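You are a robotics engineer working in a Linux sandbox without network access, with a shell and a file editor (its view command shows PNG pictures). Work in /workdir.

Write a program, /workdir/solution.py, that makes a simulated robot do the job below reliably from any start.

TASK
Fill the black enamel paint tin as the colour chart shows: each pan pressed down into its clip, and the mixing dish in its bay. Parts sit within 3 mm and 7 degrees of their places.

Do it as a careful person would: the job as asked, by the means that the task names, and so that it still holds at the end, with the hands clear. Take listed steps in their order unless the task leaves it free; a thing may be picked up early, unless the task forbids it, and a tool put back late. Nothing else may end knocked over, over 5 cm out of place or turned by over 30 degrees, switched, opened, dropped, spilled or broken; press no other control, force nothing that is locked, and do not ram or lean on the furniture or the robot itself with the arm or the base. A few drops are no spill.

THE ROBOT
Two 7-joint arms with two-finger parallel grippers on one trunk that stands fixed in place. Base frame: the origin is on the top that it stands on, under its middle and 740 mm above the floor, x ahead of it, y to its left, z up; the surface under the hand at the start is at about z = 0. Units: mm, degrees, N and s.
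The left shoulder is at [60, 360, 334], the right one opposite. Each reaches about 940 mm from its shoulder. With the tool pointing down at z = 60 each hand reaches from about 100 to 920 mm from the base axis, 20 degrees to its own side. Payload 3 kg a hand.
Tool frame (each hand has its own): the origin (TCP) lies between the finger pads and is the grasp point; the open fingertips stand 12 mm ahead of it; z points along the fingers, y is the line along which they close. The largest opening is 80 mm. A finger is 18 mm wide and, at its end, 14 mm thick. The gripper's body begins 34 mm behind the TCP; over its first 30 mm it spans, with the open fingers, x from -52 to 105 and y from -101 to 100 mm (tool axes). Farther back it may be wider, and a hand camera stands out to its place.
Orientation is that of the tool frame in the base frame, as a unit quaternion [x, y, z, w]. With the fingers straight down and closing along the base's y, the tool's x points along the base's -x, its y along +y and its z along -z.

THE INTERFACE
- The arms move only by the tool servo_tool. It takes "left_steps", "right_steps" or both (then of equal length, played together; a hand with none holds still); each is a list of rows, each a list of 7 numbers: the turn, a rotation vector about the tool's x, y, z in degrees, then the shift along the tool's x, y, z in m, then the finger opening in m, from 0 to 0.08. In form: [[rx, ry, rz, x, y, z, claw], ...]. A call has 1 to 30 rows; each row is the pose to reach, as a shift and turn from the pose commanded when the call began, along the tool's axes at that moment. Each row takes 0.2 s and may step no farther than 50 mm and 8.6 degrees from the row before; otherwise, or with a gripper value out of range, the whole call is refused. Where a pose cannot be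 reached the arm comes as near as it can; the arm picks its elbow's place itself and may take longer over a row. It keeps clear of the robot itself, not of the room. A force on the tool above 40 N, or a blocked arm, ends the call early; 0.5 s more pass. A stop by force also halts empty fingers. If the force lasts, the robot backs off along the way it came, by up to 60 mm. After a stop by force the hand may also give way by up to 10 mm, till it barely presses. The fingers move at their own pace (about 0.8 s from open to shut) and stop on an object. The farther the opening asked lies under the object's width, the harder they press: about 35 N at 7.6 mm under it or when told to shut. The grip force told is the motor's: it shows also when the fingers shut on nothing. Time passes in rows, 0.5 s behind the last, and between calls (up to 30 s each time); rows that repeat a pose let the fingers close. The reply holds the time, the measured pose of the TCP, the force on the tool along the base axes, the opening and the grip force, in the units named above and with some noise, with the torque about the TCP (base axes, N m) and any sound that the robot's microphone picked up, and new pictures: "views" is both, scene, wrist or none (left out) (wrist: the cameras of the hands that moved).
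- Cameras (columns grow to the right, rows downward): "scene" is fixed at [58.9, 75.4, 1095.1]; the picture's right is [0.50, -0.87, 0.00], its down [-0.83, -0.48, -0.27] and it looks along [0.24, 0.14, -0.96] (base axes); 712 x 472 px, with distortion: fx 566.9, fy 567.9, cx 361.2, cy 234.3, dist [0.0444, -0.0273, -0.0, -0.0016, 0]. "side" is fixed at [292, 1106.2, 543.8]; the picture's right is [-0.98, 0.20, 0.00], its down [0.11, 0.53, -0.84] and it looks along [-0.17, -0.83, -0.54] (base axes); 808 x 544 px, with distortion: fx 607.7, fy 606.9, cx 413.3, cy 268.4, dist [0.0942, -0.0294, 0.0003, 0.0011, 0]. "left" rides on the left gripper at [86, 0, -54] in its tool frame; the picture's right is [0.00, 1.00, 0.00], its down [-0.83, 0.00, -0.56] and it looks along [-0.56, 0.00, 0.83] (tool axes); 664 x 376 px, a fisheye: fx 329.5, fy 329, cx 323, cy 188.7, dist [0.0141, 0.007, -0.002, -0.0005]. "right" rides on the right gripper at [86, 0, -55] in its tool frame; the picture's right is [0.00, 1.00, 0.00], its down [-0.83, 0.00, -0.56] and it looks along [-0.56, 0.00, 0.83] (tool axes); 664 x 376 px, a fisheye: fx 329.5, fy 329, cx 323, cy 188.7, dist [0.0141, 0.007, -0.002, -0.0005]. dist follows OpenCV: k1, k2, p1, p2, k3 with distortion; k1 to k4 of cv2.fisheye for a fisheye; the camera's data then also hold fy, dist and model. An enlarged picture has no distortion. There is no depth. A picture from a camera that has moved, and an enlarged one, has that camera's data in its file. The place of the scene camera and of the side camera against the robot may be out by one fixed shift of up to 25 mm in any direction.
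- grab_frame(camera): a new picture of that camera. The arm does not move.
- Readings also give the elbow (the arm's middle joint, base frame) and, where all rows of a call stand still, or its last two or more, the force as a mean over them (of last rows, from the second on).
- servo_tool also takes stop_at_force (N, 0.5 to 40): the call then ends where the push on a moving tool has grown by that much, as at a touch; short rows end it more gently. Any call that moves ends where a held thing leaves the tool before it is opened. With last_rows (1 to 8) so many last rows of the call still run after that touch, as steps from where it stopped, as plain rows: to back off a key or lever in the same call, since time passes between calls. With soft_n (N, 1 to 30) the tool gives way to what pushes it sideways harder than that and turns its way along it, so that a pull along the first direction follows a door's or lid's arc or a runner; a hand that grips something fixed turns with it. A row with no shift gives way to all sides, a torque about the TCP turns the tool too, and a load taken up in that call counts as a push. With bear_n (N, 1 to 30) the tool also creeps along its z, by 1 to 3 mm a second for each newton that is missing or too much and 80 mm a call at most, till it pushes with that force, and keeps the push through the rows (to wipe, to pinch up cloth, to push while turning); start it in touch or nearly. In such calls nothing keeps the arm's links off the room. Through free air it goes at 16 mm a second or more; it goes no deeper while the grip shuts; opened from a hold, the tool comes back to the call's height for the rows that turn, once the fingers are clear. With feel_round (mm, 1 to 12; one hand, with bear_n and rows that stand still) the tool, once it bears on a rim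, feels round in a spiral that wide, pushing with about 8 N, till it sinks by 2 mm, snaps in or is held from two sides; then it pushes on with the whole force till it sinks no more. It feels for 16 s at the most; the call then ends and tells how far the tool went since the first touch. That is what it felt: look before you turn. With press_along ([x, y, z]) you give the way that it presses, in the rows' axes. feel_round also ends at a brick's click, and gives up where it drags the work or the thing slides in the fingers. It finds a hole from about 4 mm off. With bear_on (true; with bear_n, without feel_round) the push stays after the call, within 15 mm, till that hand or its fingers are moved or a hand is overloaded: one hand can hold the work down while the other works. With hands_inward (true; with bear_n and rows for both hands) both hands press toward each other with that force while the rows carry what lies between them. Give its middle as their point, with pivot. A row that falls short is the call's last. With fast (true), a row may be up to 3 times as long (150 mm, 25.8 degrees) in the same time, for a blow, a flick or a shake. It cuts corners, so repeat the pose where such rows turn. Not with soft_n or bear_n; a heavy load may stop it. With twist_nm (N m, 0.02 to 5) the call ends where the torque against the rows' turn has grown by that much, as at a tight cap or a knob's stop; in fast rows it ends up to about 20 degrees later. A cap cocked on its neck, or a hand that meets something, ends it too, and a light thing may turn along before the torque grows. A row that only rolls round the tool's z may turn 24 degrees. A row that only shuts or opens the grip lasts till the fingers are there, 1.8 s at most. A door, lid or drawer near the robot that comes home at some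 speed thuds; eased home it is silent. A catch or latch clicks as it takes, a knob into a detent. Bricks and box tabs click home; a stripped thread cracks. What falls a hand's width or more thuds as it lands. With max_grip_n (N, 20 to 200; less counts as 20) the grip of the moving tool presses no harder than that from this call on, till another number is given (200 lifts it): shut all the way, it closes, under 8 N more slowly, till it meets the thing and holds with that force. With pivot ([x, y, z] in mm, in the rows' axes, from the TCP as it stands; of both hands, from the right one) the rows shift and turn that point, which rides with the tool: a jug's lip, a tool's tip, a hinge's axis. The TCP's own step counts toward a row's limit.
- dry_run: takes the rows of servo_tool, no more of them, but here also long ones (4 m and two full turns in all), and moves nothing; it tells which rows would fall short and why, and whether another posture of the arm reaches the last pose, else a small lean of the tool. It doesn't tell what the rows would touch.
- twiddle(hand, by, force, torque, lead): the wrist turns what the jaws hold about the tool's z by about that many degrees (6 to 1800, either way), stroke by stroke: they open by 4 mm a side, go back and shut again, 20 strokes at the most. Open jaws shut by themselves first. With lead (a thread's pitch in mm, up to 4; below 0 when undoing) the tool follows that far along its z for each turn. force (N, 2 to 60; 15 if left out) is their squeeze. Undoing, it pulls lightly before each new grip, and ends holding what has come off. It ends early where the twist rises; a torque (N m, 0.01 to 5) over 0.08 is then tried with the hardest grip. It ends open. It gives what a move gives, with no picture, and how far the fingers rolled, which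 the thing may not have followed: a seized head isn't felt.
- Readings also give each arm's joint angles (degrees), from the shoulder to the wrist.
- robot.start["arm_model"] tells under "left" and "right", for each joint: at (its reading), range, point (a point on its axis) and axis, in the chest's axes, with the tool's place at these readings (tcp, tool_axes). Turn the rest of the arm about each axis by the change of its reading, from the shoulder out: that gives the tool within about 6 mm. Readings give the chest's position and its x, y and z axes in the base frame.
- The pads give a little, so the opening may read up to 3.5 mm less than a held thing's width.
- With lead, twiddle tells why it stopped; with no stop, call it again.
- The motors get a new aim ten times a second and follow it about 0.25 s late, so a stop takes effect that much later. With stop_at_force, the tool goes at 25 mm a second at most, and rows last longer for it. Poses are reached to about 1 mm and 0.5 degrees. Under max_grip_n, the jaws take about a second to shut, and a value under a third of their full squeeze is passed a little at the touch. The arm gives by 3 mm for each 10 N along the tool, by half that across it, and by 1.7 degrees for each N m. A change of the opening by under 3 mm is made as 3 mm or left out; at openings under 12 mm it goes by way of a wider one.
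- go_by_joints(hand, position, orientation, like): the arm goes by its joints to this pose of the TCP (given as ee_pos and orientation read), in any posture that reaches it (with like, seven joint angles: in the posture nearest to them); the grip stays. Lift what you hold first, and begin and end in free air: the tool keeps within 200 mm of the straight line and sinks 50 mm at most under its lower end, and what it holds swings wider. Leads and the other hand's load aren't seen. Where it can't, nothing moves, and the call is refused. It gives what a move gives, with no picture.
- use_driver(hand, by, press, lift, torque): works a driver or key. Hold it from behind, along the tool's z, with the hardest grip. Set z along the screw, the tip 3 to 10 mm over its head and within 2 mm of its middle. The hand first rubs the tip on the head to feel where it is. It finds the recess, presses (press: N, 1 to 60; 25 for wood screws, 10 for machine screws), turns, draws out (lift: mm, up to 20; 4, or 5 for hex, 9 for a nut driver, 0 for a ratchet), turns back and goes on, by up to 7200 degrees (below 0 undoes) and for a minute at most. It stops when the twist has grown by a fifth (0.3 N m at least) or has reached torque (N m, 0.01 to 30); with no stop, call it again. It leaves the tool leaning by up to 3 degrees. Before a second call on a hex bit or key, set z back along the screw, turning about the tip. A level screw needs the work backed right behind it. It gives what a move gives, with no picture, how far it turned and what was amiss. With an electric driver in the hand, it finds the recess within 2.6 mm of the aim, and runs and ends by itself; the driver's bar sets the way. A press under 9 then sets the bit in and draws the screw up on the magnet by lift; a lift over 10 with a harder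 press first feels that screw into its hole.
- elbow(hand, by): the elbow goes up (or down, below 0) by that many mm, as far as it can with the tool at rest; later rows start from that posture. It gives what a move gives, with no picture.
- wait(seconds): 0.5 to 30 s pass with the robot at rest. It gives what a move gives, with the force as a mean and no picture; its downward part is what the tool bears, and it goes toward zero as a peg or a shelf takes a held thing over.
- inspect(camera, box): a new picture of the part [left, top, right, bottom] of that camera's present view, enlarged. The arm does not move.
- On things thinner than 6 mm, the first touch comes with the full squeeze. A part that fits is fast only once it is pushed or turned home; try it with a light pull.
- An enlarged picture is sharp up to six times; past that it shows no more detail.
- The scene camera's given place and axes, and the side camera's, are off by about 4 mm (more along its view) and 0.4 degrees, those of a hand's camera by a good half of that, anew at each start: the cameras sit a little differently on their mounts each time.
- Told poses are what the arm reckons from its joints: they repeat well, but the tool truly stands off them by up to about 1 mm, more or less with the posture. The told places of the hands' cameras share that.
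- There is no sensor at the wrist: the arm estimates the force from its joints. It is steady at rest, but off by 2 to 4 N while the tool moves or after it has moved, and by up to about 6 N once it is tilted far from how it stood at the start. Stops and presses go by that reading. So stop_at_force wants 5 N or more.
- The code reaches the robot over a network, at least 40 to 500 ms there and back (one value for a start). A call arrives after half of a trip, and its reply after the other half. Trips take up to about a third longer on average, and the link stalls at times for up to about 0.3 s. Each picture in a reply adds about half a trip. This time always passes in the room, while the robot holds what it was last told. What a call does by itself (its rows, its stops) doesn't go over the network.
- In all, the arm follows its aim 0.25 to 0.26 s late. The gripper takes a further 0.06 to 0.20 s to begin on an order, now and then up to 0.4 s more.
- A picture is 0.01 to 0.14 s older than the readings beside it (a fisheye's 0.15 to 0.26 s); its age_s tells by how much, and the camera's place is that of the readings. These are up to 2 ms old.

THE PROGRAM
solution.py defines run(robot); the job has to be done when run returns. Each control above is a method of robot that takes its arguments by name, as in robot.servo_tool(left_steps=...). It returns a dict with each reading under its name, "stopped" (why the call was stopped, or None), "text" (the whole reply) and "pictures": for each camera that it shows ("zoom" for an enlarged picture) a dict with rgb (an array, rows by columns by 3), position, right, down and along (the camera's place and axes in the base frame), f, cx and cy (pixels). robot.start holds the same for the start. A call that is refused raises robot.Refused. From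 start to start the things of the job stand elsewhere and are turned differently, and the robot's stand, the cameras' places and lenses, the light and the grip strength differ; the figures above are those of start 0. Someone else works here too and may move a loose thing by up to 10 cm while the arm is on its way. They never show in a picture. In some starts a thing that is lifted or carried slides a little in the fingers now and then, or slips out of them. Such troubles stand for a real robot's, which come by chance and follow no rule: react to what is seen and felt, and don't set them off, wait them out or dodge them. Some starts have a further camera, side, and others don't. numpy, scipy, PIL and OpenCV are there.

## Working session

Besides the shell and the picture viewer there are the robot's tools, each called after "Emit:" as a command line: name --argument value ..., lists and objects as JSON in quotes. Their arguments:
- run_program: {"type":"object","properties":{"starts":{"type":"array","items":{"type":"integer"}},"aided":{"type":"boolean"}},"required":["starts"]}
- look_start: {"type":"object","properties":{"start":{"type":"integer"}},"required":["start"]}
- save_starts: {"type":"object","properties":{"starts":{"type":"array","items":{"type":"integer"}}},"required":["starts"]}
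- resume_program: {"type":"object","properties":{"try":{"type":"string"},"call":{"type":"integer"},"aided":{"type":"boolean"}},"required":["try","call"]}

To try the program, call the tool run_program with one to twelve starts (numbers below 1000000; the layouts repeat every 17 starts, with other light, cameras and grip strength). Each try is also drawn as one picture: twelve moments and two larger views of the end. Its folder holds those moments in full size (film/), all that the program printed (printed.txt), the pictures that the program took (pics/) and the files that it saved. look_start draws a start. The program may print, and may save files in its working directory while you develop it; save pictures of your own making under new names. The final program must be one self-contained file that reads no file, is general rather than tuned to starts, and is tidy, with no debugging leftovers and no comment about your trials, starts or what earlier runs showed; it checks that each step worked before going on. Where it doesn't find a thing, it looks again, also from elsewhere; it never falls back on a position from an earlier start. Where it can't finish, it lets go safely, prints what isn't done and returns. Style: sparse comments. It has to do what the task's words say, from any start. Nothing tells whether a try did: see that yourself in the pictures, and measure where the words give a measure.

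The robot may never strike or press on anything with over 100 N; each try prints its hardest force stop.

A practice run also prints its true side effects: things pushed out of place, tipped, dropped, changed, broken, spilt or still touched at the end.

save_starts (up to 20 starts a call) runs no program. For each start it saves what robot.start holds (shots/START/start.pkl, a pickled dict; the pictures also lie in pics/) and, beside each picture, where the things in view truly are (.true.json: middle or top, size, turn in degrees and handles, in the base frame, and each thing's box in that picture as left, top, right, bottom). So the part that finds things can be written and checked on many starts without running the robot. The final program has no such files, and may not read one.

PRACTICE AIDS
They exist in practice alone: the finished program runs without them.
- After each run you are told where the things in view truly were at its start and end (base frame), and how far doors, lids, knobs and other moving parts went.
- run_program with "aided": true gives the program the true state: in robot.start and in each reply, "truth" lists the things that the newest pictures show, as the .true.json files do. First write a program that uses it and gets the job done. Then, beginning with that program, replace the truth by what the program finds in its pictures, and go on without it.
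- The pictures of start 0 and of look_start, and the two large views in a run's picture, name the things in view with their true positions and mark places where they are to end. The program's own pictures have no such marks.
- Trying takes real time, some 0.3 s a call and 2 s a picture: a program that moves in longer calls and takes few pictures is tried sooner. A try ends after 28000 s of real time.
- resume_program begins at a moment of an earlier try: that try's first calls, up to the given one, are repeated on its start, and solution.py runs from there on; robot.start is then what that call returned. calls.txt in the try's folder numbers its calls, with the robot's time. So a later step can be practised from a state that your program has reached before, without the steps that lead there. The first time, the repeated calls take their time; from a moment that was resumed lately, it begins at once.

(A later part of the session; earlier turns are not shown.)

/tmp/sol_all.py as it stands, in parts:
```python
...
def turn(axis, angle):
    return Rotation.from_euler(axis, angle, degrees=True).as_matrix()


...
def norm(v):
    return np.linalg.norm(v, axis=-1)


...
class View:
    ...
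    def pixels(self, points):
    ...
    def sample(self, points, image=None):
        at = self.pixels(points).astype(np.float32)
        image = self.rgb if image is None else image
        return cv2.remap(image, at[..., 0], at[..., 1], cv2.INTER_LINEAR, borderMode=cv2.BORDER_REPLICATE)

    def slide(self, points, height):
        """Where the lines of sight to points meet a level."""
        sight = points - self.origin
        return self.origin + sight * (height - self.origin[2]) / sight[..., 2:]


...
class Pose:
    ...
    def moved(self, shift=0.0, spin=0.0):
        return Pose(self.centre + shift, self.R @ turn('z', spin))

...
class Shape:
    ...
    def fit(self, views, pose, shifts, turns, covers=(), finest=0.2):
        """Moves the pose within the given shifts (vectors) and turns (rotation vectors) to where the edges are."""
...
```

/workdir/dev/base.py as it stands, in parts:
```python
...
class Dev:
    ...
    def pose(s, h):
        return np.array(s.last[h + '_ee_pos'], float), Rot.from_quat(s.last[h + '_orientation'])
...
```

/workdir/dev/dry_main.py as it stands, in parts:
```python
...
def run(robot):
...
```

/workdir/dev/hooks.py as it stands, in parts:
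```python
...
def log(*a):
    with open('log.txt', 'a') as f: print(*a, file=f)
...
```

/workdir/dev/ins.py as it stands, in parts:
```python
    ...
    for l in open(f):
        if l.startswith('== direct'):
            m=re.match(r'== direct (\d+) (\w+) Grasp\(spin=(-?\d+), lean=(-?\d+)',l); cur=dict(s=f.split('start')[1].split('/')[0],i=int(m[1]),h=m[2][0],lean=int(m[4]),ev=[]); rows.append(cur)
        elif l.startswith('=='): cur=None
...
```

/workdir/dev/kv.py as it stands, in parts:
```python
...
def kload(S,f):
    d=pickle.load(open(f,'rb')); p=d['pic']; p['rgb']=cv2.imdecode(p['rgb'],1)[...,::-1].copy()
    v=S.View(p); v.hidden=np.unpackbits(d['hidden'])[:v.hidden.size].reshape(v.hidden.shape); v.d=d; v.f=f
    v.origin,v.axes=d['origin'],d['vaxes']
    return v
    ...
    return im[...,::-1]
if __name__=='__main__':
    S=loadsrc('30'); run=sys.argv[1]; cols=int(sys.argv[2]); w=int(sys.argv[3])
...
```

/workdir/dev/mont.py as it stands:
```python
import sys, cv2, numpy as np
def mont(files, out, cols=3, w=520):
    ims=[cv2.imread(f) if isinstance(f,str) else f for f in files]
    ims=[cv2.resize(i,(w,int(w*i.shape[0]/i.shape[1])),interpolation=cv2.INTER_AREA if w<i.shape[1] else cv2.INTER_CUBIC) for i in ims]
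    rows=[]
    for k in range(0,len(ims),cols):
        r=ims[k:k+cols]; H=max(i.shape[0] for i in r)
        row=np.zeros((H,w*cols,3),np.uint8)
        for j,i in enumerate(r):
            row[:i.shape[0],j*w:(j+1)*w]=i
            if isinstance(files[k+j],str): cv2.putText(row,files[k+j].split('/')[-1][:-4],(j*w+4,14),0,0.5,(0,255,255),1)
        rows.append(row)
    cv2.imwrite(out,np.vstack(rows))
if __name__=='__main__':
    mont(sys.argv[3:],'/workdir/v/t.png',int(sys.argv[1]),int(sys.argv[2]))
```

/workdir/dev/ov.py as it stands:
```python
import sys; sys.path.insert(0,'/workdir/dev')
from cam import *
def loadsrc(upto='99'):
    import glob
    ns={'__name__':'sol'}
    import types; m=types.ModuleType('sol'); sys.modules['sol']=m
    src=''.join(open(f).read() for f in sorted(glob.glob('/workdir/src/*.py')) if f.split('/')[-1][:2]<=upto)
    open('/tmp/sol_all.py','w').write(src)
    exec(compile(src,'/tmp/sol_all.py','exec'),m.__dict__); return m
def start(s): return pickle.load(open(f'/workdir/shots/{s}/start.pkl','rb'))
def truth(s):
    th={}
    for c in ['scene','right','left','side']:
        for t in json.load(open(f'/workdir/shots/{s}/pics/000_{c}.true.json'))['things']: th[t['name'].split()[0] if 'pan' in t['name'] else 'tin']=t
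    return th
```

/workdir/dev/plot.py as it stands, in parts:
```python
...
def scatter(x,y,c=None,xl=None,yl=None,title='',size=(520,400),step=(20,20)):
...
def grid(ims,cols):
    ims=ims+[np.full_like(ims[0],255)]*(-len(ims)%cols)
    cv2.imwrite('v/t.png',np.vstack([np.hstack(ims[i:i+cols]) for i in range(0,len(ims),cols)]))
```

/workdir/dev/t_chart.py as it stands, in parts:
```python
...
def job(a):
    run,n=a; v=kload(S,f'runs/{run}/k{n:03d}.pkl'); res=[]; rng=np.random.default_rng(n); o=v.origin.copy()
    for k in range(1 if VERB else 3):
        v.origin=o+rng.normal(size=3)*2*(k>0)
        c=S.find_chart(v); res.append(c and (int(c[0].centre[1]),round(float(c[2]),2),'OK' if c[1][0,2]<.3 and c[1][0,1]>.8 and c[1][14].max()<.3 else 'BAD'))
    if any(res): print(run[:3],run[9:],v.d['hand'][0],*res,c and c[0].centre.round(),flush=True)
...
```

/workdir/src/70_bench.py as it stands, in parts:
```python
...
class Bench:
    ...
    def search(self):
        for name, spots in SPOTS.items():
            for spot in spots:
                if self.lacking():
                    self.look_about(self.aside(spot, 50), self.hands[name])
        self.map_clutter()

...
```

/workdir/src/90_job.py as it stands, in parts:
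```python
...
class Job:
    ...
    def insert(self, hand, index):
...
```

```bash
cd /workdir && cat > /tmp/f.py <<'E'
import sys,re; sys.path.insert(0,'dev')
from kv import *
S=loadsrc('30'); ims=[]
for f in sorted(glob.glob('runs/016_start*/log.txt')):
    n=0; run=f.split('/')[1]
    for l in open(f):
        if l.startswith('picture'): n+=1
        if l.startswith('== direct'): cur=l.split()[2]+' '+re.search(r'lean=(-?\d+)',l)[1]; first=True
        if 'SLID' in l and first:
            first=False
            v=kload(S,f'runs/{run}/k{n:03d}.pkl'); im=v.rgb[...,::-1].copy()
            P=S.Pose(v.d['place'],v.d['axes'])@S.Pose(*v.d['held']) if hasattr(S,'Pose') else None
            c,R=v.d['held']; pts=np.array([[x,y,z] for z in (12,0) for x,y in ((-9.5,-15),(9.5,-15),(9.5,15),(-9.5,15))])@R.T+c
            at=np.int32(v.pixels(pts@v.d['axes'].T+v.d['place']))
            for p in at: cv2.circle(im,tuple(p.tolist()),5,(0,0,255),-1)
            cv2.putText(im,run[9:]+' '+cur+f' k{n}',(4,40),0,1.4,(0,255,255),3); ims.append(im); print(run[9:],cur,l.strip())
mont(ims,'v/t.png',5,380)
E
python3 /tmp/f.py
```

```text
1 6 10 held [0.2 0.6 1.7] -1.0 0.45 [-0.1  0.2  2.9] 2.4 0.6 SLID
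10 1 10 held [0.5 1.  0.3] -2.5 0.38 [ 7.  -0.9 -2.4] 6.5 0.61 SLID
12 14 -20 held [ 0.7 -0.2  0.9] -0.6 0.31 [-1.8  0.4  3.3] 0.5 0.6 SLID
15 0 30 held [-0.5  0.6  2.2] 1.5 0.18 [1.1 0.6 3.4] 0.7 0.69 SLID
3 1 10 held [ 0.6 -0.   1.1] -1.8 0.36 [-0.8  0.7  3.6] 2.0 0.59 SLID
3 12 30 held [-0.3  0.1  2. ] -2.2 0.55 [-1.5 -0.2  3.1] 0.6 0.76 SLID
4 10 10 held [ 0.8 -0.2  0.5] -1.9 0.36 [-1.6  0.6  4. ] 2.6 0.59 SLID
4 14 0 held [1.  0.5 0.7] -0.9 0.37 [2.6 0.5 0.5] 2.4 0.59 SLID
4 6 -20 held [-0.9 -0.4 -0.3] 1.2 0.25 [-6.6 -0.7  3. ] -18.9 0.57 SLID
4 4 0 held [ 0.8 -0.1 -0.8] -1.2 0.57 [-2.5  0.6  1.7] -1.0 0.68 SLID
4 15 0 held [ 1.1 -1.  -1.3] 2.0 0.36 [ 1.6 -1.  -1.4] -7.3 0.48 SLID
8 13 10 held [1.4 0.  0.9] -1.2 0.5 [-0.3  0.5  2.8] 0.5 0.66 SLID
```

View /workdir/v/t.png

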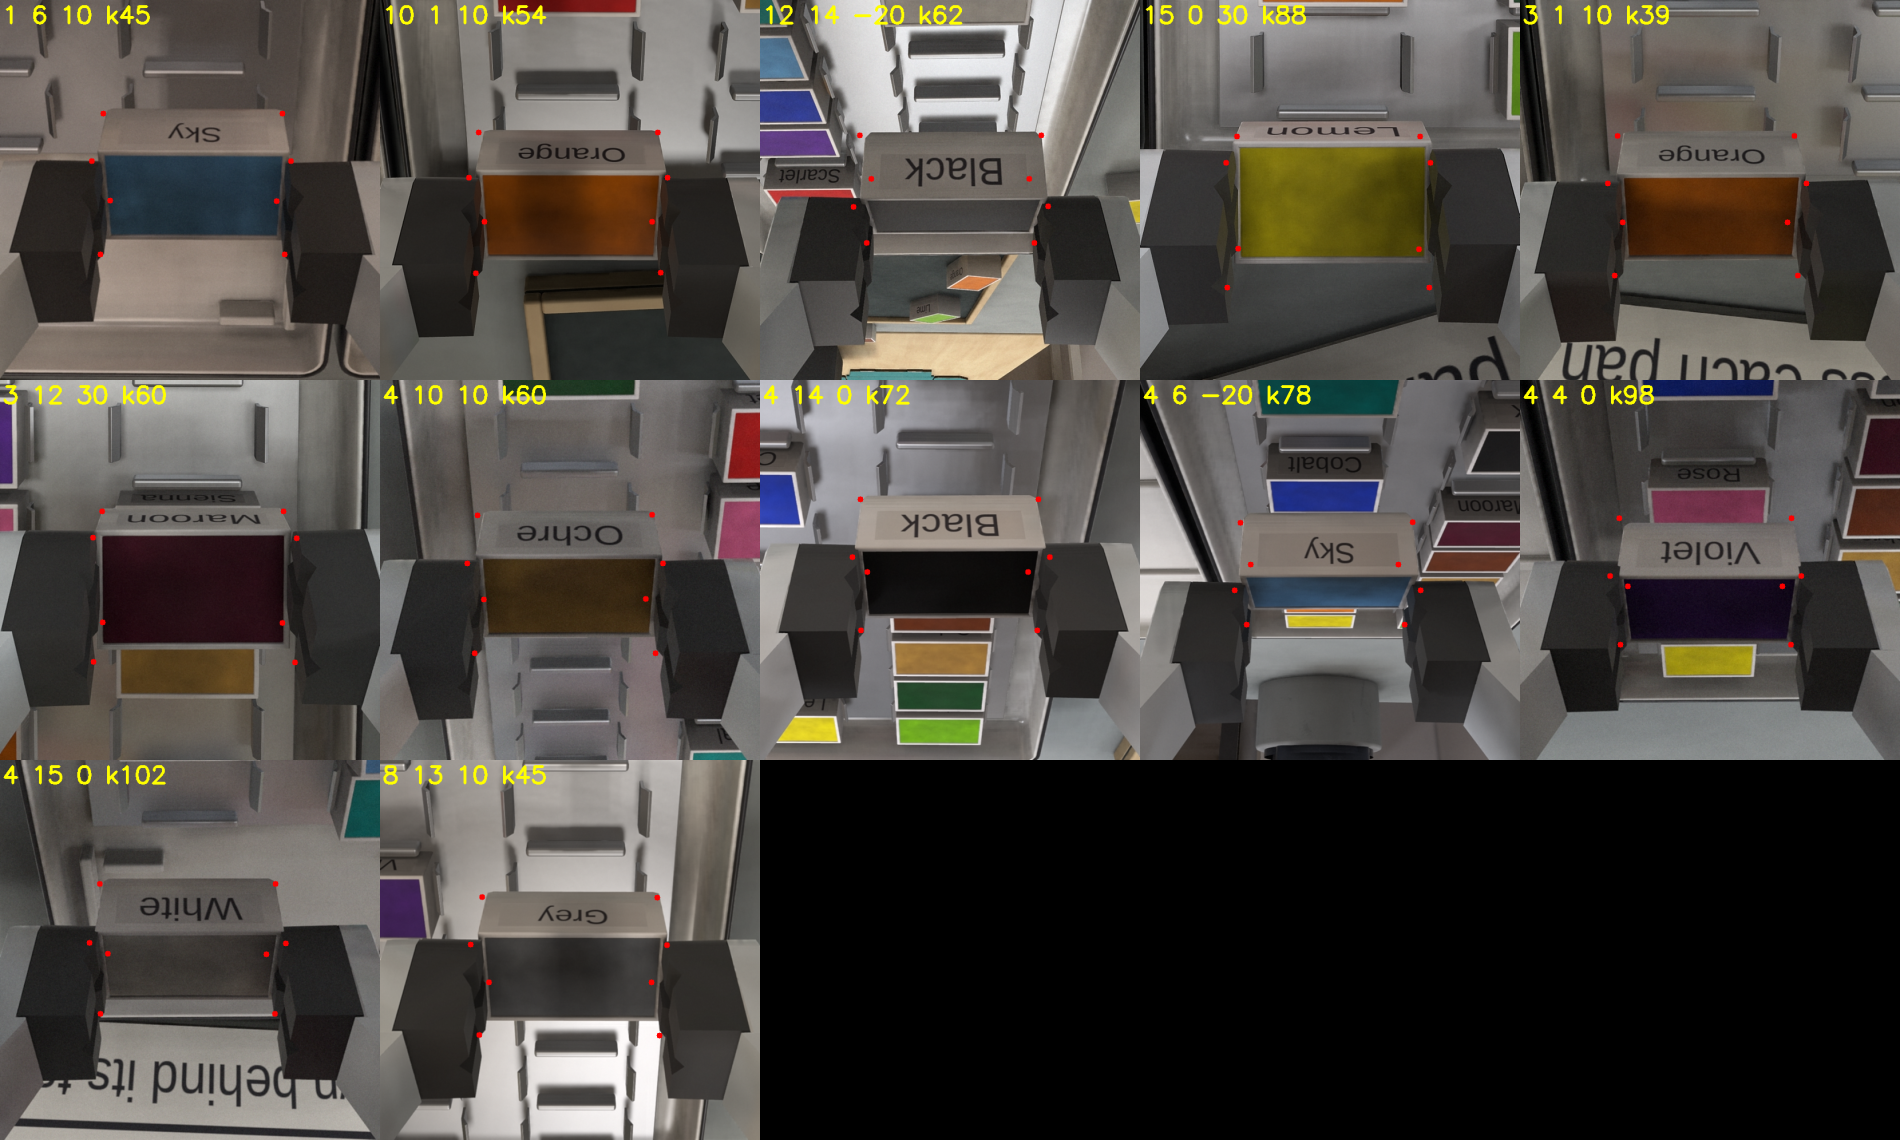

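```bash
cd /workdir && cat > dev/t_held.py <<'E'
import sys,re; sys.path.insert(0,'dev')
from kv import *
from plot import *
from multiprocessing import Pool
from scipy.spatial.transform import Rotation
cv2.setNumThreads(1)
S=loadsrc('40'); S.log=lambda *a:None
def events(pat='016'):
    out=[]
    for f in sorted(glob.glob(f'runs/{pat}_start*/log.txt')):
        n=0; run=f.split('/')[1]; first=False
        for l in open(f):
            if l.startswith('picture'): n+=1
            if l.startswith('== direct'): idx=int(l.split()[2]); lean=int(re.search(r'lean=(-?\d+)',l)[1]); first=idx<16
            if l.startswith('held') and first: first=False; out.append([run,n,idx,lean,'SLID' in l,None])
            if l.startswith('seat 8') and out and out[-1][5] is None: out[-1][5]=float(l[l.index('[')+1:l.index(']')].split()[2])
    return out
ends=[((x,y,3.2),(0,0,5),(0,np.sign(y),0),0,0) for x in (-9.5,9.5) for y in (-15,15)]
o=S.outline
SH=S.Shape(o([0,0,12],(17,27.9),-1,trim=1.5)+o([0,0,12],(19,30),sides='x',trim=3)+o([0,0,0],(19,30),0,1,sides='x',trim=3),7)
def job(e):
    v=kload(S,f'runs/{e[0]}/k{e[1]:03d}.pkl'); v.hidden*=0
    T=S.Pose(v.d['place'],v.d['axes']); pose=T@S.Pose(*v.d['held']); cl=T.R[:,1]; acr=np.cross(cl,S.UP); acr*=np.sign(acr@T.R[:,0])
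    fits=[]
    for dz in (0,2,4):
      for th in (0,-6,6):
        R=Rotation.from_rotvec(cl*th,degrees=True).as_matrix()@pose.R
        p,m=SH.fit([v],S.Pose(pose(10*S.UP)-10*R[:,2]-dz*S.UP,R),[2*acr,1.5*S.UP,.7*cl],[4*cl],finest=.05); fits.append((m.mean(),p))
    m,p=max(fits,key=lambda f:f[0])
    d=p(10*S.UP)-pose(10*S.UP)
    return e+[d@acr,d[2],Rotation.from_matrix(p.R@pose.R.T).as_rotvec(degrees=True)@cl,m,fits[0][0]]
if __name__=='__main__':
    with Pool(2) as P: R=P.map(job,events())
    pickle.dump(R,open('/tmp/held.pkl','wb'))
    for r in R:
        if r[4] or abs(r[7])>1.5 or abs(r[8])>4: print(r[0][9:],*r[1:6],*np.round(r[6:],2))
    c=[r[3] for r in R]
    grid([scatter([r[6] for r in R],[r[7] for r in R],c,(-5,5),(-7,4),'x,z',step=(1,1)),scatter([r[8] for r in R],[r[7] for r in R],c,(-14,14),(-7,4),'th,z',step=(2,1)),scatter([r[5] or 0 for r in R],[r[6] for r in R],c,(-2,6),(-4,4),'s8,x',step=(1,1))],3)
E
time python3 dev/t_held.py
```

```text
1 39 2 10 False 0.52 -1.5 -1.81 0.37 0.6 0.6
1 42 4 0 False 3.1 -2.63 -2.08 0.43 0.53 0.52
1 45 6 10 True -0.23 -0.67 -3.46 1.9 0.53 0.47
1 48 7 10 False 4.42 -0.92 -2.1 0.24 0.57 0.55
1 51 9 10 False -0.48 -1.78 -1.68 -2.05 0.51 0.51
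1 57 3 10 False 0.12 -2.0 -1.61 -3.82 0.53 0.5
1 60 1 30 False 3.33 -0.26 -1.8 0.37 0.71 0.71
1 63 14 40 False 0.67 -0.0 -2.72 -2.4 0.71 0.7
1 66 15 50 False 1.96 0.56 -2.49 -7.53 0.55 0.54
1 69 13 30 False 1.13 -0.43 -1.62 -0.03 0.77 0.77
1 72 0 50 False 0.86 -0.07 -1.74 -5.4 0.75 0.74
1 78 5 10 False 2.82 -1.54 -1.78 1.04 0.56 0.56
1 86 12 0 False 0.8 -2.15 -1.68 -3.95 0.58 0.54
1 101 8 -20 False 3.26 1.03 -4.79 10.27 0.52 0.51
10 39 6 10 False 0.82 -0.83 -1.62 -0.32 0.49 0.49
10 42 12 0 False -0.2 -1.97 -2.12 1.82 0.5 0.5
10 45 2 30 False 1.63 -0.85 -2.38 -0.84 0.75 0.75
10 51 10 30 False -0.27 -1.27 -2.24 -2.12 0.78 0.78
10 54 1 10 True 10.12 -1.39 -4.05 1.25 0.57 0.52
10 62 7 30 False 0.23 -0.64 -3.27 -1.8 0.65 0.63
10 68 13 10 False 0.02 -1.83 -2.43 -3.27 0.61 0.58
10 77 9 50 False 0.16 -0.02 -1.66 -0.32 0.73 0.73
10 98 15 10 False 0.42 -3.54 -4.04 -1.87 0.52 0.41
11 42 2 10 False -0.18 -1.21 -1.62 0.64 0.53 0.52
11 45 3 10 False -0.18 -3.41 -4.35 -2.08 0.54 0.5
11 48 4 10 False 2.52 -3.31 -4.17 -1.58 0.52 0.5
11 51 5 0 False 2.1 -2.72 -2.18 0.02 0.61 0.6
11 54 6 0 False 2.4 -2.09 -1.65 0.63 0.54 0.49
11 57 13 10 False 0.32 -1.23 -1.69 -3.16 0.52 0.51
11 60 15 10 False 0.02 -3.57 -3.81 -1.65 0.47 0.46
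11 63 7 0 False 1.9 -0.69 0.14 -4.04 0.55 0.55
11 66 9 0 False 0.3 -1.17 -1.6 -0.22 0.54 0.54
11 69 10 0 False 0.2 -2.87 -1.53 -0.02 0.53 0.53
11 75 11 30 False 0.03 -0.34 -2.19 -1.47 0.78 0.78
11 79 12 10 False 0.42 -1.27 -1.74 1.08 0.56 0.56
12 39 7 10 False 2.02 -2.0 -1.86 -3.86 0.62 0.62
12 42 4 0 False 0.4 -2.74 -2.64 2.28 0.47 0.45
12 45 5 0 False -0.2 -3.14 -1.67 -2.56 0.47 0.46
12 48 15 0 False 0.3 -3.42 -2.44 2.18 0.38 0.37
12 51 2 -20 False 0.26 -2.62 -1.98 0.19 0.59 0.59
12 54 6 -10 False 3.82 -3.78 -1.65 -0.48 0.5 0.48
12 62 14 -20 True 2.98 -2.4 -2.34 0.63 0.5 0.47
12 67 3 40 False 0.17 -0.03 -1.72 -1.62 0.74 0.73
12 70 13 40 False 0.77 0.34 -2.19 0.18 0.75 0.74
12 73 1 50 False 1.46 -0.25 -1.59 -4.38 0.72 0.71
12 79 11 10 False 2.32 -1.77 -2.82 2.1 0.59 0.57
13 39 4 10 False 2.82 -1.59 -2.3 0.82 0.53 0.53
13 42 5 10 False 0.42 -1.3 -2.0 0.72 0.54 0.53
13 45 7 10 False -0.18 -2.35 -2.62 0.2 0.58 0.53
13 48 12 10 False 0.82 -2.2 -2.8 -1.2 0.56 0.56
13 51 15 10 False 0.32 -1.54 -2.4 -4.6 0.44 0.43
13 54 0 0 False 0.0 -1.49 -1.86 -0.53 0.62 0.62
13 57 9 10 False 0.62 -2.4 -1.93 -2.44 0.57 0.57
13 60 13 10 False 0.32 -2.99 -4.79 -2.52 0.63 0.56
13 63 3 -20 False 0.16 -2.35 -1.87 -0.56 0.49 0.49
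13 66 11 -20 False -0.14 0.53 -0.33 -4.44 0.54 0.52
13 72 1 30 False 2.23 -0.66 -2.68 -2.17 0.72 0.71
13 75 2 30 False 0.23 -0.89 -2.66 -1.44 0.75 0.71
13 78 6 30 False 2.13 -2.24 -1.87 -5.21 0.65 0.58
13 81 8 10 False 0.32 -0.46 -1.54 -0.18 0.62 0.62
13 85 10 30 False 0.23 -1.25 -2.68 -1.84 0.74 0.66
14 39 4 0 False 3.4 -3.36 -2.52 1.87 0.47 0.46
14 42 6 0 False -0.5 -3.95 -3.29 -1.94 0.47 0.42
14 45 12 10 False -0.08 -1.89 -1.78 -0.37 0.59 0.59
14 60 7 30 False 0.03 -0.75 -2.05 -1.98 0.63 0.63
14 63 1 -10 False -0.08 3.55 1.55 1.82 0.57 0.52
14 69 9 50 False 1.36 -0.77 -0.89 -4.64 0.77 0.77
14 72 10 50 False -0.04 -0.28 -1.1 -5.34 0.6 0.59
14 78 13 10 False -0.08 -2.56 -3.51 -2.08 0.54 0.5
14 88 0 40 False -0.33 0.93 -1.06 -5.6 0.57 0.57
15 39 2 0 False 0.1 -1.01 -1.54 -0.37 0.52 0.5
15 42 3 10 False -0.28 -3.5 -3.32 -2.15 0.56 0.54
15 45 4 10 False 0.32 -1.18 -1.84 -0.83 0.59 0.59
15 48 5 0 False 0.6 -2.77 -2.21 -2.32 0.67 0.67
15 51 6 10 False 0.22 -1.58 -2.05 -3.58 0.6 0.6
15 54 8 0 False 2.2 -2.05 -2.28 0.01 0.61 0.61
15 57 9 0 False 0.3 -2.17 -2.54 -2.9 0.53 0.52
15 63 14 10 False 0.52 -1.85 -2.42 -3.39 0.6 0.59
15 66 15 10 False 0.42 -1.69 -2.42 -3.51 0.55 0.55
15 69 1 10 False 0.02 -1.89 -2.6 -2.14 0.64 0.62
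15 72 7 0 False 0.1 -1.88 -1.92 1.26 0.54 0.52
15 75 12 20 False 2.66 -1.76 -2.88 -2.96 0.67 0.66
15 88 0 30 True -1.23 1.79 -3.95 -2.78 0.7 0.62
2 39 5 10 False 0.22 -1.56 -1.57 1.02 0.56 0.56
2 42 6 10 False 0.12 -1.25 -1.7 1.06 0.54 0.53
2 45 15 10 False -0.28 -1.74 -1.82 -3.88 0.47 0.47
2 51 2 10 False 1.32 -1.07 -0.65 -4.67 0.55 0.55
2 54 7 0 False 0.2 -3.54 -3.43 -1.31 0.49 0.47
2 63 11 30 False -0.07 -1.48 -2.22 -1.9 0.74 0.74
2 66 12 30 False 0.03 -0.63 -2.14 -2.18 0.74 0.74
2 69 13 30 False 0.13 -1.11 -1.92 -1.95 0.69 0.68
2 80 4 0 False 2.9 -3.01 -1.81 1.38 0.5 0.5
3 39 1 10 True 1.1 -1.08 -4.27 1.64 0.53 0.47
3 42 3 0 False 2.8 -3.91 -3.8 -1.46 0.52 0.51
3 45 6 0 False 2.8 -3.16 -2.7 -2.56 0.58 0.57
3 48 11 10 False 0.22 -0.78 -1.96 0.08 0.56 0.55
3 51 14 10 False 0.32 -1.39 -1.93 -0.88 0.56 0.54
3 54 4 20 False -0.14 -2.23 -2.94 -2.61 0.64 0.58
3 57 10 20 False 0.16 -0.81 -2.25 -1.36 0.6 0.6
3 60 12 30 True -0.87 -0.21 -4.07 -0.79 0.77 0.64
3 66 5 30 False 2.83 -1.26 -2.85 -2.3 0.73 0.71
3 69 7 50 False 0.66 0.44 -1.02 -4.35 0.66 0.66
3 72 13 50 False 0.86 0.28 -1.06 -6.09 0.72 0.71
3 76 2 0 False 3.1 -2.7 -2.26 -2.93 0.66 0.66
3 80 9 0 False 0.1 3.89 2.51 2.25 0.55 0.54
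3 86 8 10 False 0.82 -2.94 -4.41 -1.98 0.55 0.55
3 92 15 10 False 2.82 -1.88 -2.33 -0.24 0.54 0.52
4 39 0 10 False 0.42 -2.18 -2.52 -0.19 0.52 0.52
4 45 2 10 False 0.62 1.44 2.47 -6.12 0.56 0.53
4 48 3 10 False 0.02 -1.2 -1.7 -0.56 0.52 0.52
4 51 5 0 False 0.4 -2.29 -2.5 1.52 0.52 0.48
4 54 7 10 False 2.82 -1.37 -1.51 -4.23 0.62 0.62
4 57 9 0 False 3.0 -2.22 -1.99 -0.3 0.63 0.63
4 60 10 10 True 1.38 -1.59 -4.45 2.38 0.51 0.45
4 66 12 0 False 2.0 -2.23 -2.31 -0.57 0.64 0.64
4 72 14 0 True 5.79 -2.37 -3.86 0.25 0.58 0.55
4 78 6 -20 True 8.25 -2.73 -3.7 0.67 0.61 0.5
4 98 4 0 True 1.33 -3.18 -1.94 -3.26 0.64 0.63
4 102 15 0 True 4.55 3.03 1.41 -7.22 0.52 0.46
5 39 4 10 False 2.82 -0.73 -1.58 -0.17 0.54 0.54
5 42 5 10 False 0.02 -1.45 -1.72 0.56 0.53 0.53
5 54 1 10 False 3.22 -2.46 -3.32 -1.79 0.5 0.5
5 57 9 0 False 0.5 -2.31 -2.94 1.71 0.47 0.47
5 60 11 10 False -0.08 -2.79 -1.95 -2.75 0.51 0.51
5 69 15 -10 False 3.52 -1.74 -1.47 -4.45 0.42 0.42
5 72 0 10 False 0.12 -1.64 -1.95 -0.54 0.58 0.58
5 84 7 40 False -0.03 -0.49 -1.63 -1.16 0.65 0.64
5 87 10 30 False 0.13 -0.73 -2.53 -2.22 0.75 0.75
8 45 13 10 True -0.8 -0.82 -3.2 -3.46 0.59 0.55
8 51 2 0 False 2.0 -1.31 -1.88 -0.47 0.48 0.46
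8 54 9 0 False 0.9 -2.13 -1.79 -0.21 0.52 0.52
8 57 12 10 False -0.08 -0.72 -2.52 -3.09 0.61 0.61
8 63 5 20 False 3.86 -2.03 -4.56 -0.41 0.57 0.55
8 66 0 40 False 1.47 0.31 -2.96 -0.64 0.71 0.7
8 69 1 30 False 0.03 0.13 -1.66 0.31 0.73 0.71
8 72 11 10 False 0.02 -0.62 -1.63 0.13 0.58 0.58
8 80 8 40 False 0.17 -0.48 -2.58 -0.61 0.72 0.71
8 87 10 -20 False 0.16 -2.11 -1.58 -0.05 0.54 0.54
8 91 15 10 False -0.18 -3.47 -4.23 -1.64 0.48 0.46
real	1m19.386s
user	2m31.790s
sys	0m5.553s
```

View /workdir/v/t.png

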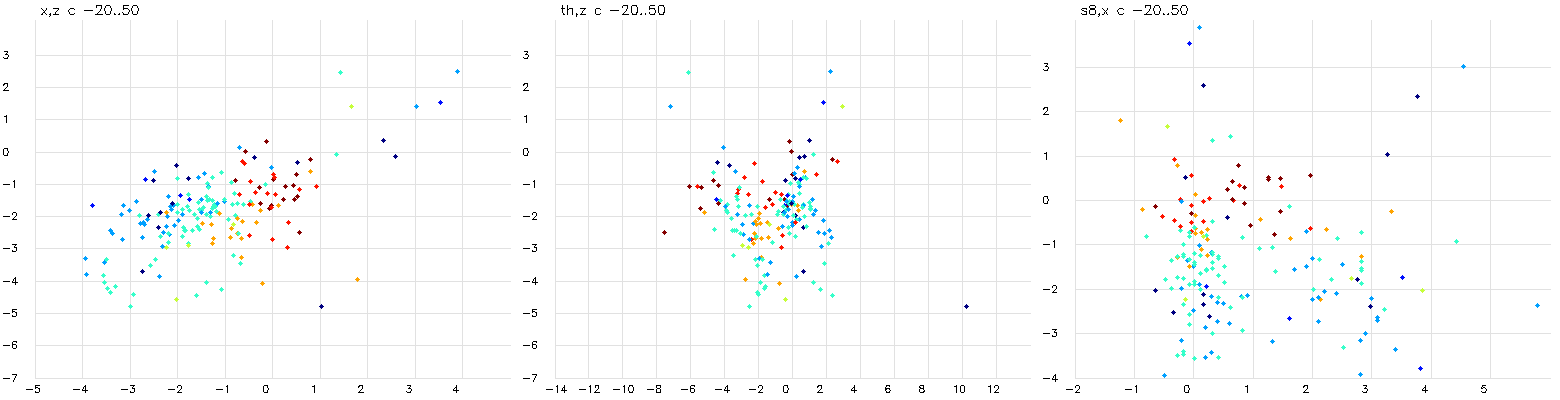

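```bash
cd /workdir && n=$(grep -n "something is in the way" runs/016_start1/log.txt | cut -d: -f1); sed -n "$((n-22)),$((n+10))p" runs/016_start1/log.txt | grep -v "^dry" | cut -c1-150; grep -n "== " runs/016_start1/log.txt | cut -c1-130 | tail -12
```

```text
    605.5 l [331.  270.4  42.3] w 35.3 q 51 19 -14 152 -41 53 -12 F [0.0, -0.8, -0.1]  
    606.6 l [331.  270.4  42.2] w 16.4 q 51 19 -14 152 -41 53 -12 F [0.0, -0.8, 0.1]  
    607.6 l [331.7 269.8  40.1] w 16.4 q 51 19 -14 152 -41 52 -12 F [0.0, -0.6, 0.4]  
    611.6 l [331.4 269.   34.5] w 16.4 q 51 20 -13 151 -41 52 -11 F [0.1, -1.1, 1.9] stopped in row 16 (left hand): the force on the tool changed by a
press 24 [-0.04 -0.48 -0.24]
    612.7 l [331.  270.2  40.9] w 16.4 q 51 19 -14 152 -41 52 -12 F [0.7, -1.0, -0.1]  
    613.7 l [330.9 270.2  43. ] w 16.4 q 51 18 -14 152 -41 53 -12 F [0.2, -0.9, -0.2]  
    615.0 l [331.2 247.9  60.5] w 16.4 q 52 16 -12 150 -37 57 -13 F [-1.0, 0.4, 0.2]  
== stage 5 left Grasp(spin=270, lean=-10, shift=0, depth=5.2) 3 [ 258.4 -267.7   -0. ] [280. -70.   0.]
    618.5 l [331.3 247.7  60.5] w 23.2 q 52 16 -11 150 -37 57 -13 F [-0.6, 0.4, 0.1]  
    620.6 l [450.7 -85.4 126.2] w 23.2 q 55 24 -4 118 -18 37 6 F [-0.9, 0.5, 0.2]  
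    622.9 l [ 255.5 -262.2   62.1] w 23.2 q 74 37 -1 110 -4 22 18 F [-0.4, -0.3, -0.7]  
picture 73 left zoom
sight [ 258.4 -267.7   -0. ] [ 260.47 -267.19   -0.78] 32.0 20 0.81
    626.1 l [ 259.7 -266.3   32.6] w 23.2 q 73 42 -1 108 -4 20 18 F [-1.0, 0.1, 0.9]  
    628.2 l [ 259.8 -266.5   20.8] w 23.2 q 73 43 -1 107 -4 19 18 F [0.6, -0.6, 0.8]  
    629.9 l [ 259.8 -266.5   20.9] w 18.0 q 73 43 -1 107 -4 19 18 F [0.5, -0.5, 1.3]  
    631.5 l [ 259.7 -266.4   34.5] w 18.0 q 73 41 -1 108 -4 20 18 F [-1.5, 0.7, 0.3]  
    632.8 l [ 256.7 -261.6   62.1] w 18.0 q 73 37 -1 110 -4 22 18 F [0.6, 0.1, 0.5]  
    634.8 l [275.7 -65.6  62.3] w 18.0 q 71 19 -8 146 -5 4 24 F [-0.5, 0.1, -0.2]  
    636.4 l [279.2 -71.   42.2] w 18.0 q 70 23 -7 144 -5 2 24 F [-4.8, 3.2, 16.4]  
    637.8 l [279.9 -70.4  42.3] w 18.0 q 70 23 -7 144 -5 1 24 F [-1.9, -0.5, 2.6] stopped in row 3 (left hand): the force on the tool changed by as mu
TROUBLE something is in the way
    639.3 l [280.3 -71.5  55.9] w 18.0 q 71 21 -7 145 -5 3 24 F [-1.1, 0.0, -0.5]  
    640.9 l [276.  -67.1  91.8] w 18.0 q 72 14 -8 147 -6 8 24 F [-0.1, -0.4, -0.2]  
    643.2 l [341.1 -58.2 226. ] w 18.0 q 42 3 7 130 29 53 60 F [-0.1, 0.3, -1.5]  
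picture 74 left whole
picture 75 left zoom
find tin 0.59 [309.3 160.5   3.8]
sight [ 376.2 -102.7    4.3] [ 375.02 -101.03   11.38] -4.8 32 0.04
    647.3 l [355.6 -46.2  61.6] w 18.0 q 56 21 -3 141 -4 6 13 F [-1.0, 0.3, 0.9]  
    648.9 l [359.3 -49.7  36.6] w 18.0 q 56 26 -3 139 -4 3 13 F [-0.2, -1.7, -0.2]  
    651.7 l [359.9 -50.3  26.3] w 18.0 q 56 28 -3 139 -4 2 13 F [-0.7, -0.9, 0.4] stopped in row 10 (left hand): the force on the tool changed by as m
446:== stage 5 left Grasp(spin=270, lean=-10, shift=0, depth=5.2) 3 [ 258.4 -267.7   -0. ] [280. -70.   0.]
475:== direct 5 left Grasp(spin=0, lean=10, shift=0, depth=5.2) 7 [360.3 -50.7   5.9]
506:== stage 10 left Grasp(spin=270, lean=40, shift=0, depth=5.2) 17 [234.2 434.7   6. ] [240. 370.   0.]
524:== direct 10 left Grasp(spin=180, lean=50, shift=0, depth=5.2) 25 [240.1 370.4   6.1]
551:== stage 12 right Grasp(spin=90, lean=-10, shift=0, depth=5.2) 5 [121.   53.6   0. ] [180. 110.   0.]
572:== direct 12 right Grasp(spin=0, lean=0, shift=0, depth=5.2) 4 [179.7 110.2   0.4]
599:== direct 8 right Grasp(spin=180, lean=40, shift=0, depth=5.2) 41 [177. 397.   6.]
614:== direct 8 left Grasp(spin=180, lean=50, shift=0, depth=5.2) 45 [176.4 396.9   6. ]
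634:== direct 8 right Grasp(spin=180, lean=40, shift=0, depth=5.2) 56 [176.7 397.3   6. ]
649:== stage 8 left Grasp(spin=240, lean=55, shift=0, depth=5.2) 39 [176.3 397.1   6. ] [220. 390.   0.]
674:== direct 8 right Grasp(spin=0, lean=-20, shift=0, depth=5.2) 11 [217.  386.1   6. ]
706:== direct 16 right Grasp(spin=0, lean=10, shift=0, depth=5.2) 4 [295.3 -97.3   5.8]
```

```bash
cd /workdir && cat > dev/t_held2.py <<'E'
import sys,re; sys.path.insert(0,'dev')
from kv import *
from plot import *
from multiprocessing import Pool
cv2.setNumThreads(1)
S=loadsrc('40'); S.log=lambda *a:None; norm=S.norm
def events(pat='016'):
    out=[]
    for f in sorted(glob.glob(f'runs/{pat}_start*/log.txt')):
        n=0; run=f.split('/')[1]; first=False; ref=None
        for l in open(f):
            if l.startswith('picture'): n+=1
            if l.startswith('== direct'): idx=int(l.split()[2]); lean=int(re.search(r'lean=(-?\d+)',l)[1]); first=True; ref=None
            if l.startswith('sight') and first and ref is None:
                m=re.search(r'\] \[(.*?)\] (\S+)',l); ref=(n,np.array(m[1].split(),float),float(m[2]))
            if l.startswith('held') and first: first=False; out.append([run,n,idx,lean,'SLID' in l,None,ref])
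            if l.startswith('seat 8') and out and out[-1][5] is None: out[-1][5]=float(l[l.index('[')+1:l.index(']')].split()[2])
    return out
def skin(view, pose, width, length, height):
    t = np.arange(0.5 - height, width - 0.3, 0.2)
    path = np.c_[width / 2 - t.clip(0), 0 * t, height + t.clip(max=0)]
    points = pose(path[:, None] + np.arange(-length/2, length/2, 0.2)[:, None] * [0, 1, 0])
    grey = np.log(view.sample(points).sum(2) + 30.0)
    slopes = np.tanh(np.array(np.gradient(cv2.GaussianBlur(grey, (0,0), 1.5))) / 0.02).ravel()
    return slopes / norm(slopes)
def job(e):
    v=kload(S,f'runs/{e[0]}/k{e[1]:03d}.pkl'); r=kload(S,f'runs/{e[0]}/k{e[6][0]:03d}.pkl')
    T=S.Pose(v.d['place'],v.d['axes']); pose=T@S.Pose(*v.d['held']); dims=(19,29,12) if e[2]<16 else (40,31,14)
    lv=min((0,6),key=lambda z:abs(z-e[6][1][2])); p0=S.Pose(r.slide(e[6][1]+12*S.UP,lv+12)-12*S.UP,S.turn('z',e[6][2]))
    f=lambda p,T:p.moved(spin=180*(p.R[:,0]@T[:,0]<0))
    a=skin(r,f(p0,r.d['axes']),*dims); pose=f(pose,T.R); ss=np.arange(-1,6,.25)
    c=np.max([[a@skin(v,pose.moved(-s*S.UP+dy*pose.R[:,1]),*dims) for s in ss] for dy in (-.8,-.4,0,.4,.8)],0)
    return e[:6]+[ss[c.argmax()],c.max(),c[4]]
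if __name__=='__main__':
    with Pool(2) as P: R=P.map(job,events())
    for r in R:
        if r[4] or abs(r[6])>1.2 or r[7]<.3 or r[2]==16: print(r[0][9:],*r[1:6],*np.round(r[6:],2))
    c=[r[3] for r in R]
    grid([scatter([r[6] for r in R],[r[7] for r in R],c,(-1.2,6),(0,1),'s,ncc',step=(1,.1))],1)
E
time python3 dev/t_held2.py
```

```text
1 45 6 10 True -0.23 3.0 0.61 -0.1
1 48 7 10 False 4.42 1.5 0.63 0.08
1 63 14 40 False 0.67 3.25 0.44 0.21
1 66 15 50 False 1.96 5.75 0.14 -0.01
1 72 0 50 False 0.86 2.0 0.44 0.35
1 82 10 50 False 0.76 3.25 0.31 0.16
1 104 16 10 False 0.02 0.25 0.42 0.4
10 42 12 0 False -0.2 1.25 0.58 -0.06
10 54 1 10 True 10.12 2.25 0.43 -0.17
10 62 7 30 False 0.23 2.0 0.66 0.15
10 71 4 50 False 1.26 3.0 0.36 0.19
10 74 8 50 False 0.66 -1.0 0.24 0.21
10 77 9 50 False 0.16 1.75 0.48 0.46
10 81 0 40 False -0.03 5.75 0.25 -0.13
10 85 3 40 False -0.23 -0.5 0.29 0.27
10 101 16 0 False 2.1 1.75 0.38 0.22
11 48 4 10 False 2.52 1.25 0.67 0.17
11 57 13 10 False 0.32 1.25 0.67 0.08
11 75 11 30 False 0.03 1.25 0.72 0.34
11 118 16 0 False 4.6 0.5 0.35 0.24
12 51 2 -20 False 0.26 1.25 0.55 -0.03
12 62 14 -20 True 2.98 1.5 0.45 -0.02
12 67 3 40 False 0.17 2.0 0.42 0.1
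12 70 13 40 False 0.77 3.5 0.43 -0.09
12 73 1 50 False 1.46 1.25 0.43 0.39
12 76 10 50 False 1.46 2.0 0.31 0.17
12 79 11 10 False 2.32 1.25 0.56 -0.05
13 51 15 10 False 0.32 1.75 0.53 -0.07
13 60 13 10 False 0.32 2.0 0.71 0.03
13 63 3 -20 False 0.16 1.25 0.53 -0.08
13 72 1 30 False 2.23 1.75 0.69 0.23
13 78 6 30 False 2.13 2.25 0.29 -0.08
13 81 8 10 False 0.32 1.25 0.56 0.03
13 88 16 10 False 4.12 -0.75 0.46 0.42
14 57 3 10 False 0.32 1.5 0.57 -0.01
14 75 11 50 False 1.26 3.25 0.35 0.24
14 81 15 40 False 0.27 2.0 0.3 0.1
14 88 0 40 False -0.33 4.75 0.12 -0.15
14 91 16 0 False -0.5 -1.0 0.34 0.24
15 57 9 0 False 0.3 1.5 0.67 0.08
15 66 15 10 False 0.42 1.25 0.52 0.03
15 78 10 30 False -0.27 2.5 0.52 -0.04
15 81 11 40 False -0.23 1.5 0.5 0.45
15 88 0 30 True -1.23 0.5 0.14 0.1
15 91 16 10 False -0.28 1.0 0.41 0.38
2 127 16 0 False -0.4 -0.25 0.32 0.32
3 39 1 10 True 1.1 3.0 0.5 -0.11
3 42 3 0 False 2.8 1.25 0.54 0.01
3 45 6 0 False 2.8 1.25 0.5 0.07
3 60 12 30 True -0.87 3.75 0.57 -0.15
3 63 0 50 False 0.56 1.75 0.34 0.13
3 69 7 50 False 0.66 2.0 0.31 0.13
3 72 13 50 False 0.86 2.0 0.35 0.19
3 86 8 10 False 0.82 1.75 0.57 0.04
3 95 16 10 False -0.38 -0.5 0.37 0.36
4 51 5 0 False 0.4 1.5 0.61 -0.02
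4 60 10 10 True 1.38 2.5 0.56 -0.08
4 72 14 0 True 5.79 2.25 0.59 -0.07
4 78 6 -20 True 8.25 3.0 0.46 0.01
4 98 4 0 True 1.33 0.5 0.57 0.39
4 102 15 0 True 4.55 2.5 0.38 -0.11
4 107 16 0 False -0.5 0.5 0.39 0.36
5 54 1 10 False 3.22 1.25 0.37 0.01
5 57 9 0 False 0.5 1.75 0.52 -0.16
5 69 15 -10 False 3.52 1.5 0.45 -0.01
5 84 7 40 False -0.03 1.25 0.49 0.41
5 127 16 0 False -0.4 0.75 0.32 0.27
8 45 13 10 True -0.8 3.0 0.57 -0.1
8 57 12 10 False -0.08 2.5 0.51 -0.17
8 63 5 20 False 3.86 2.0 0.65 0.0
8 66 0 40 False 1.47 4.0 0.33 -0.21
8 69 1 30 False 0.03 2.0 0.64 0.08
8 72 11 10 False 0.02 1.25 0.64 0.13
8 76 3 40 False 0.27 2.25 0.41 0.14
8 80 8 40 False 0.17 2.0 0.46 0.31
8 94 16 10 False -0.28 0.75 0.49 0.39
real	1m33.758s
user	3m4.808s
sys	0m1.126s
```

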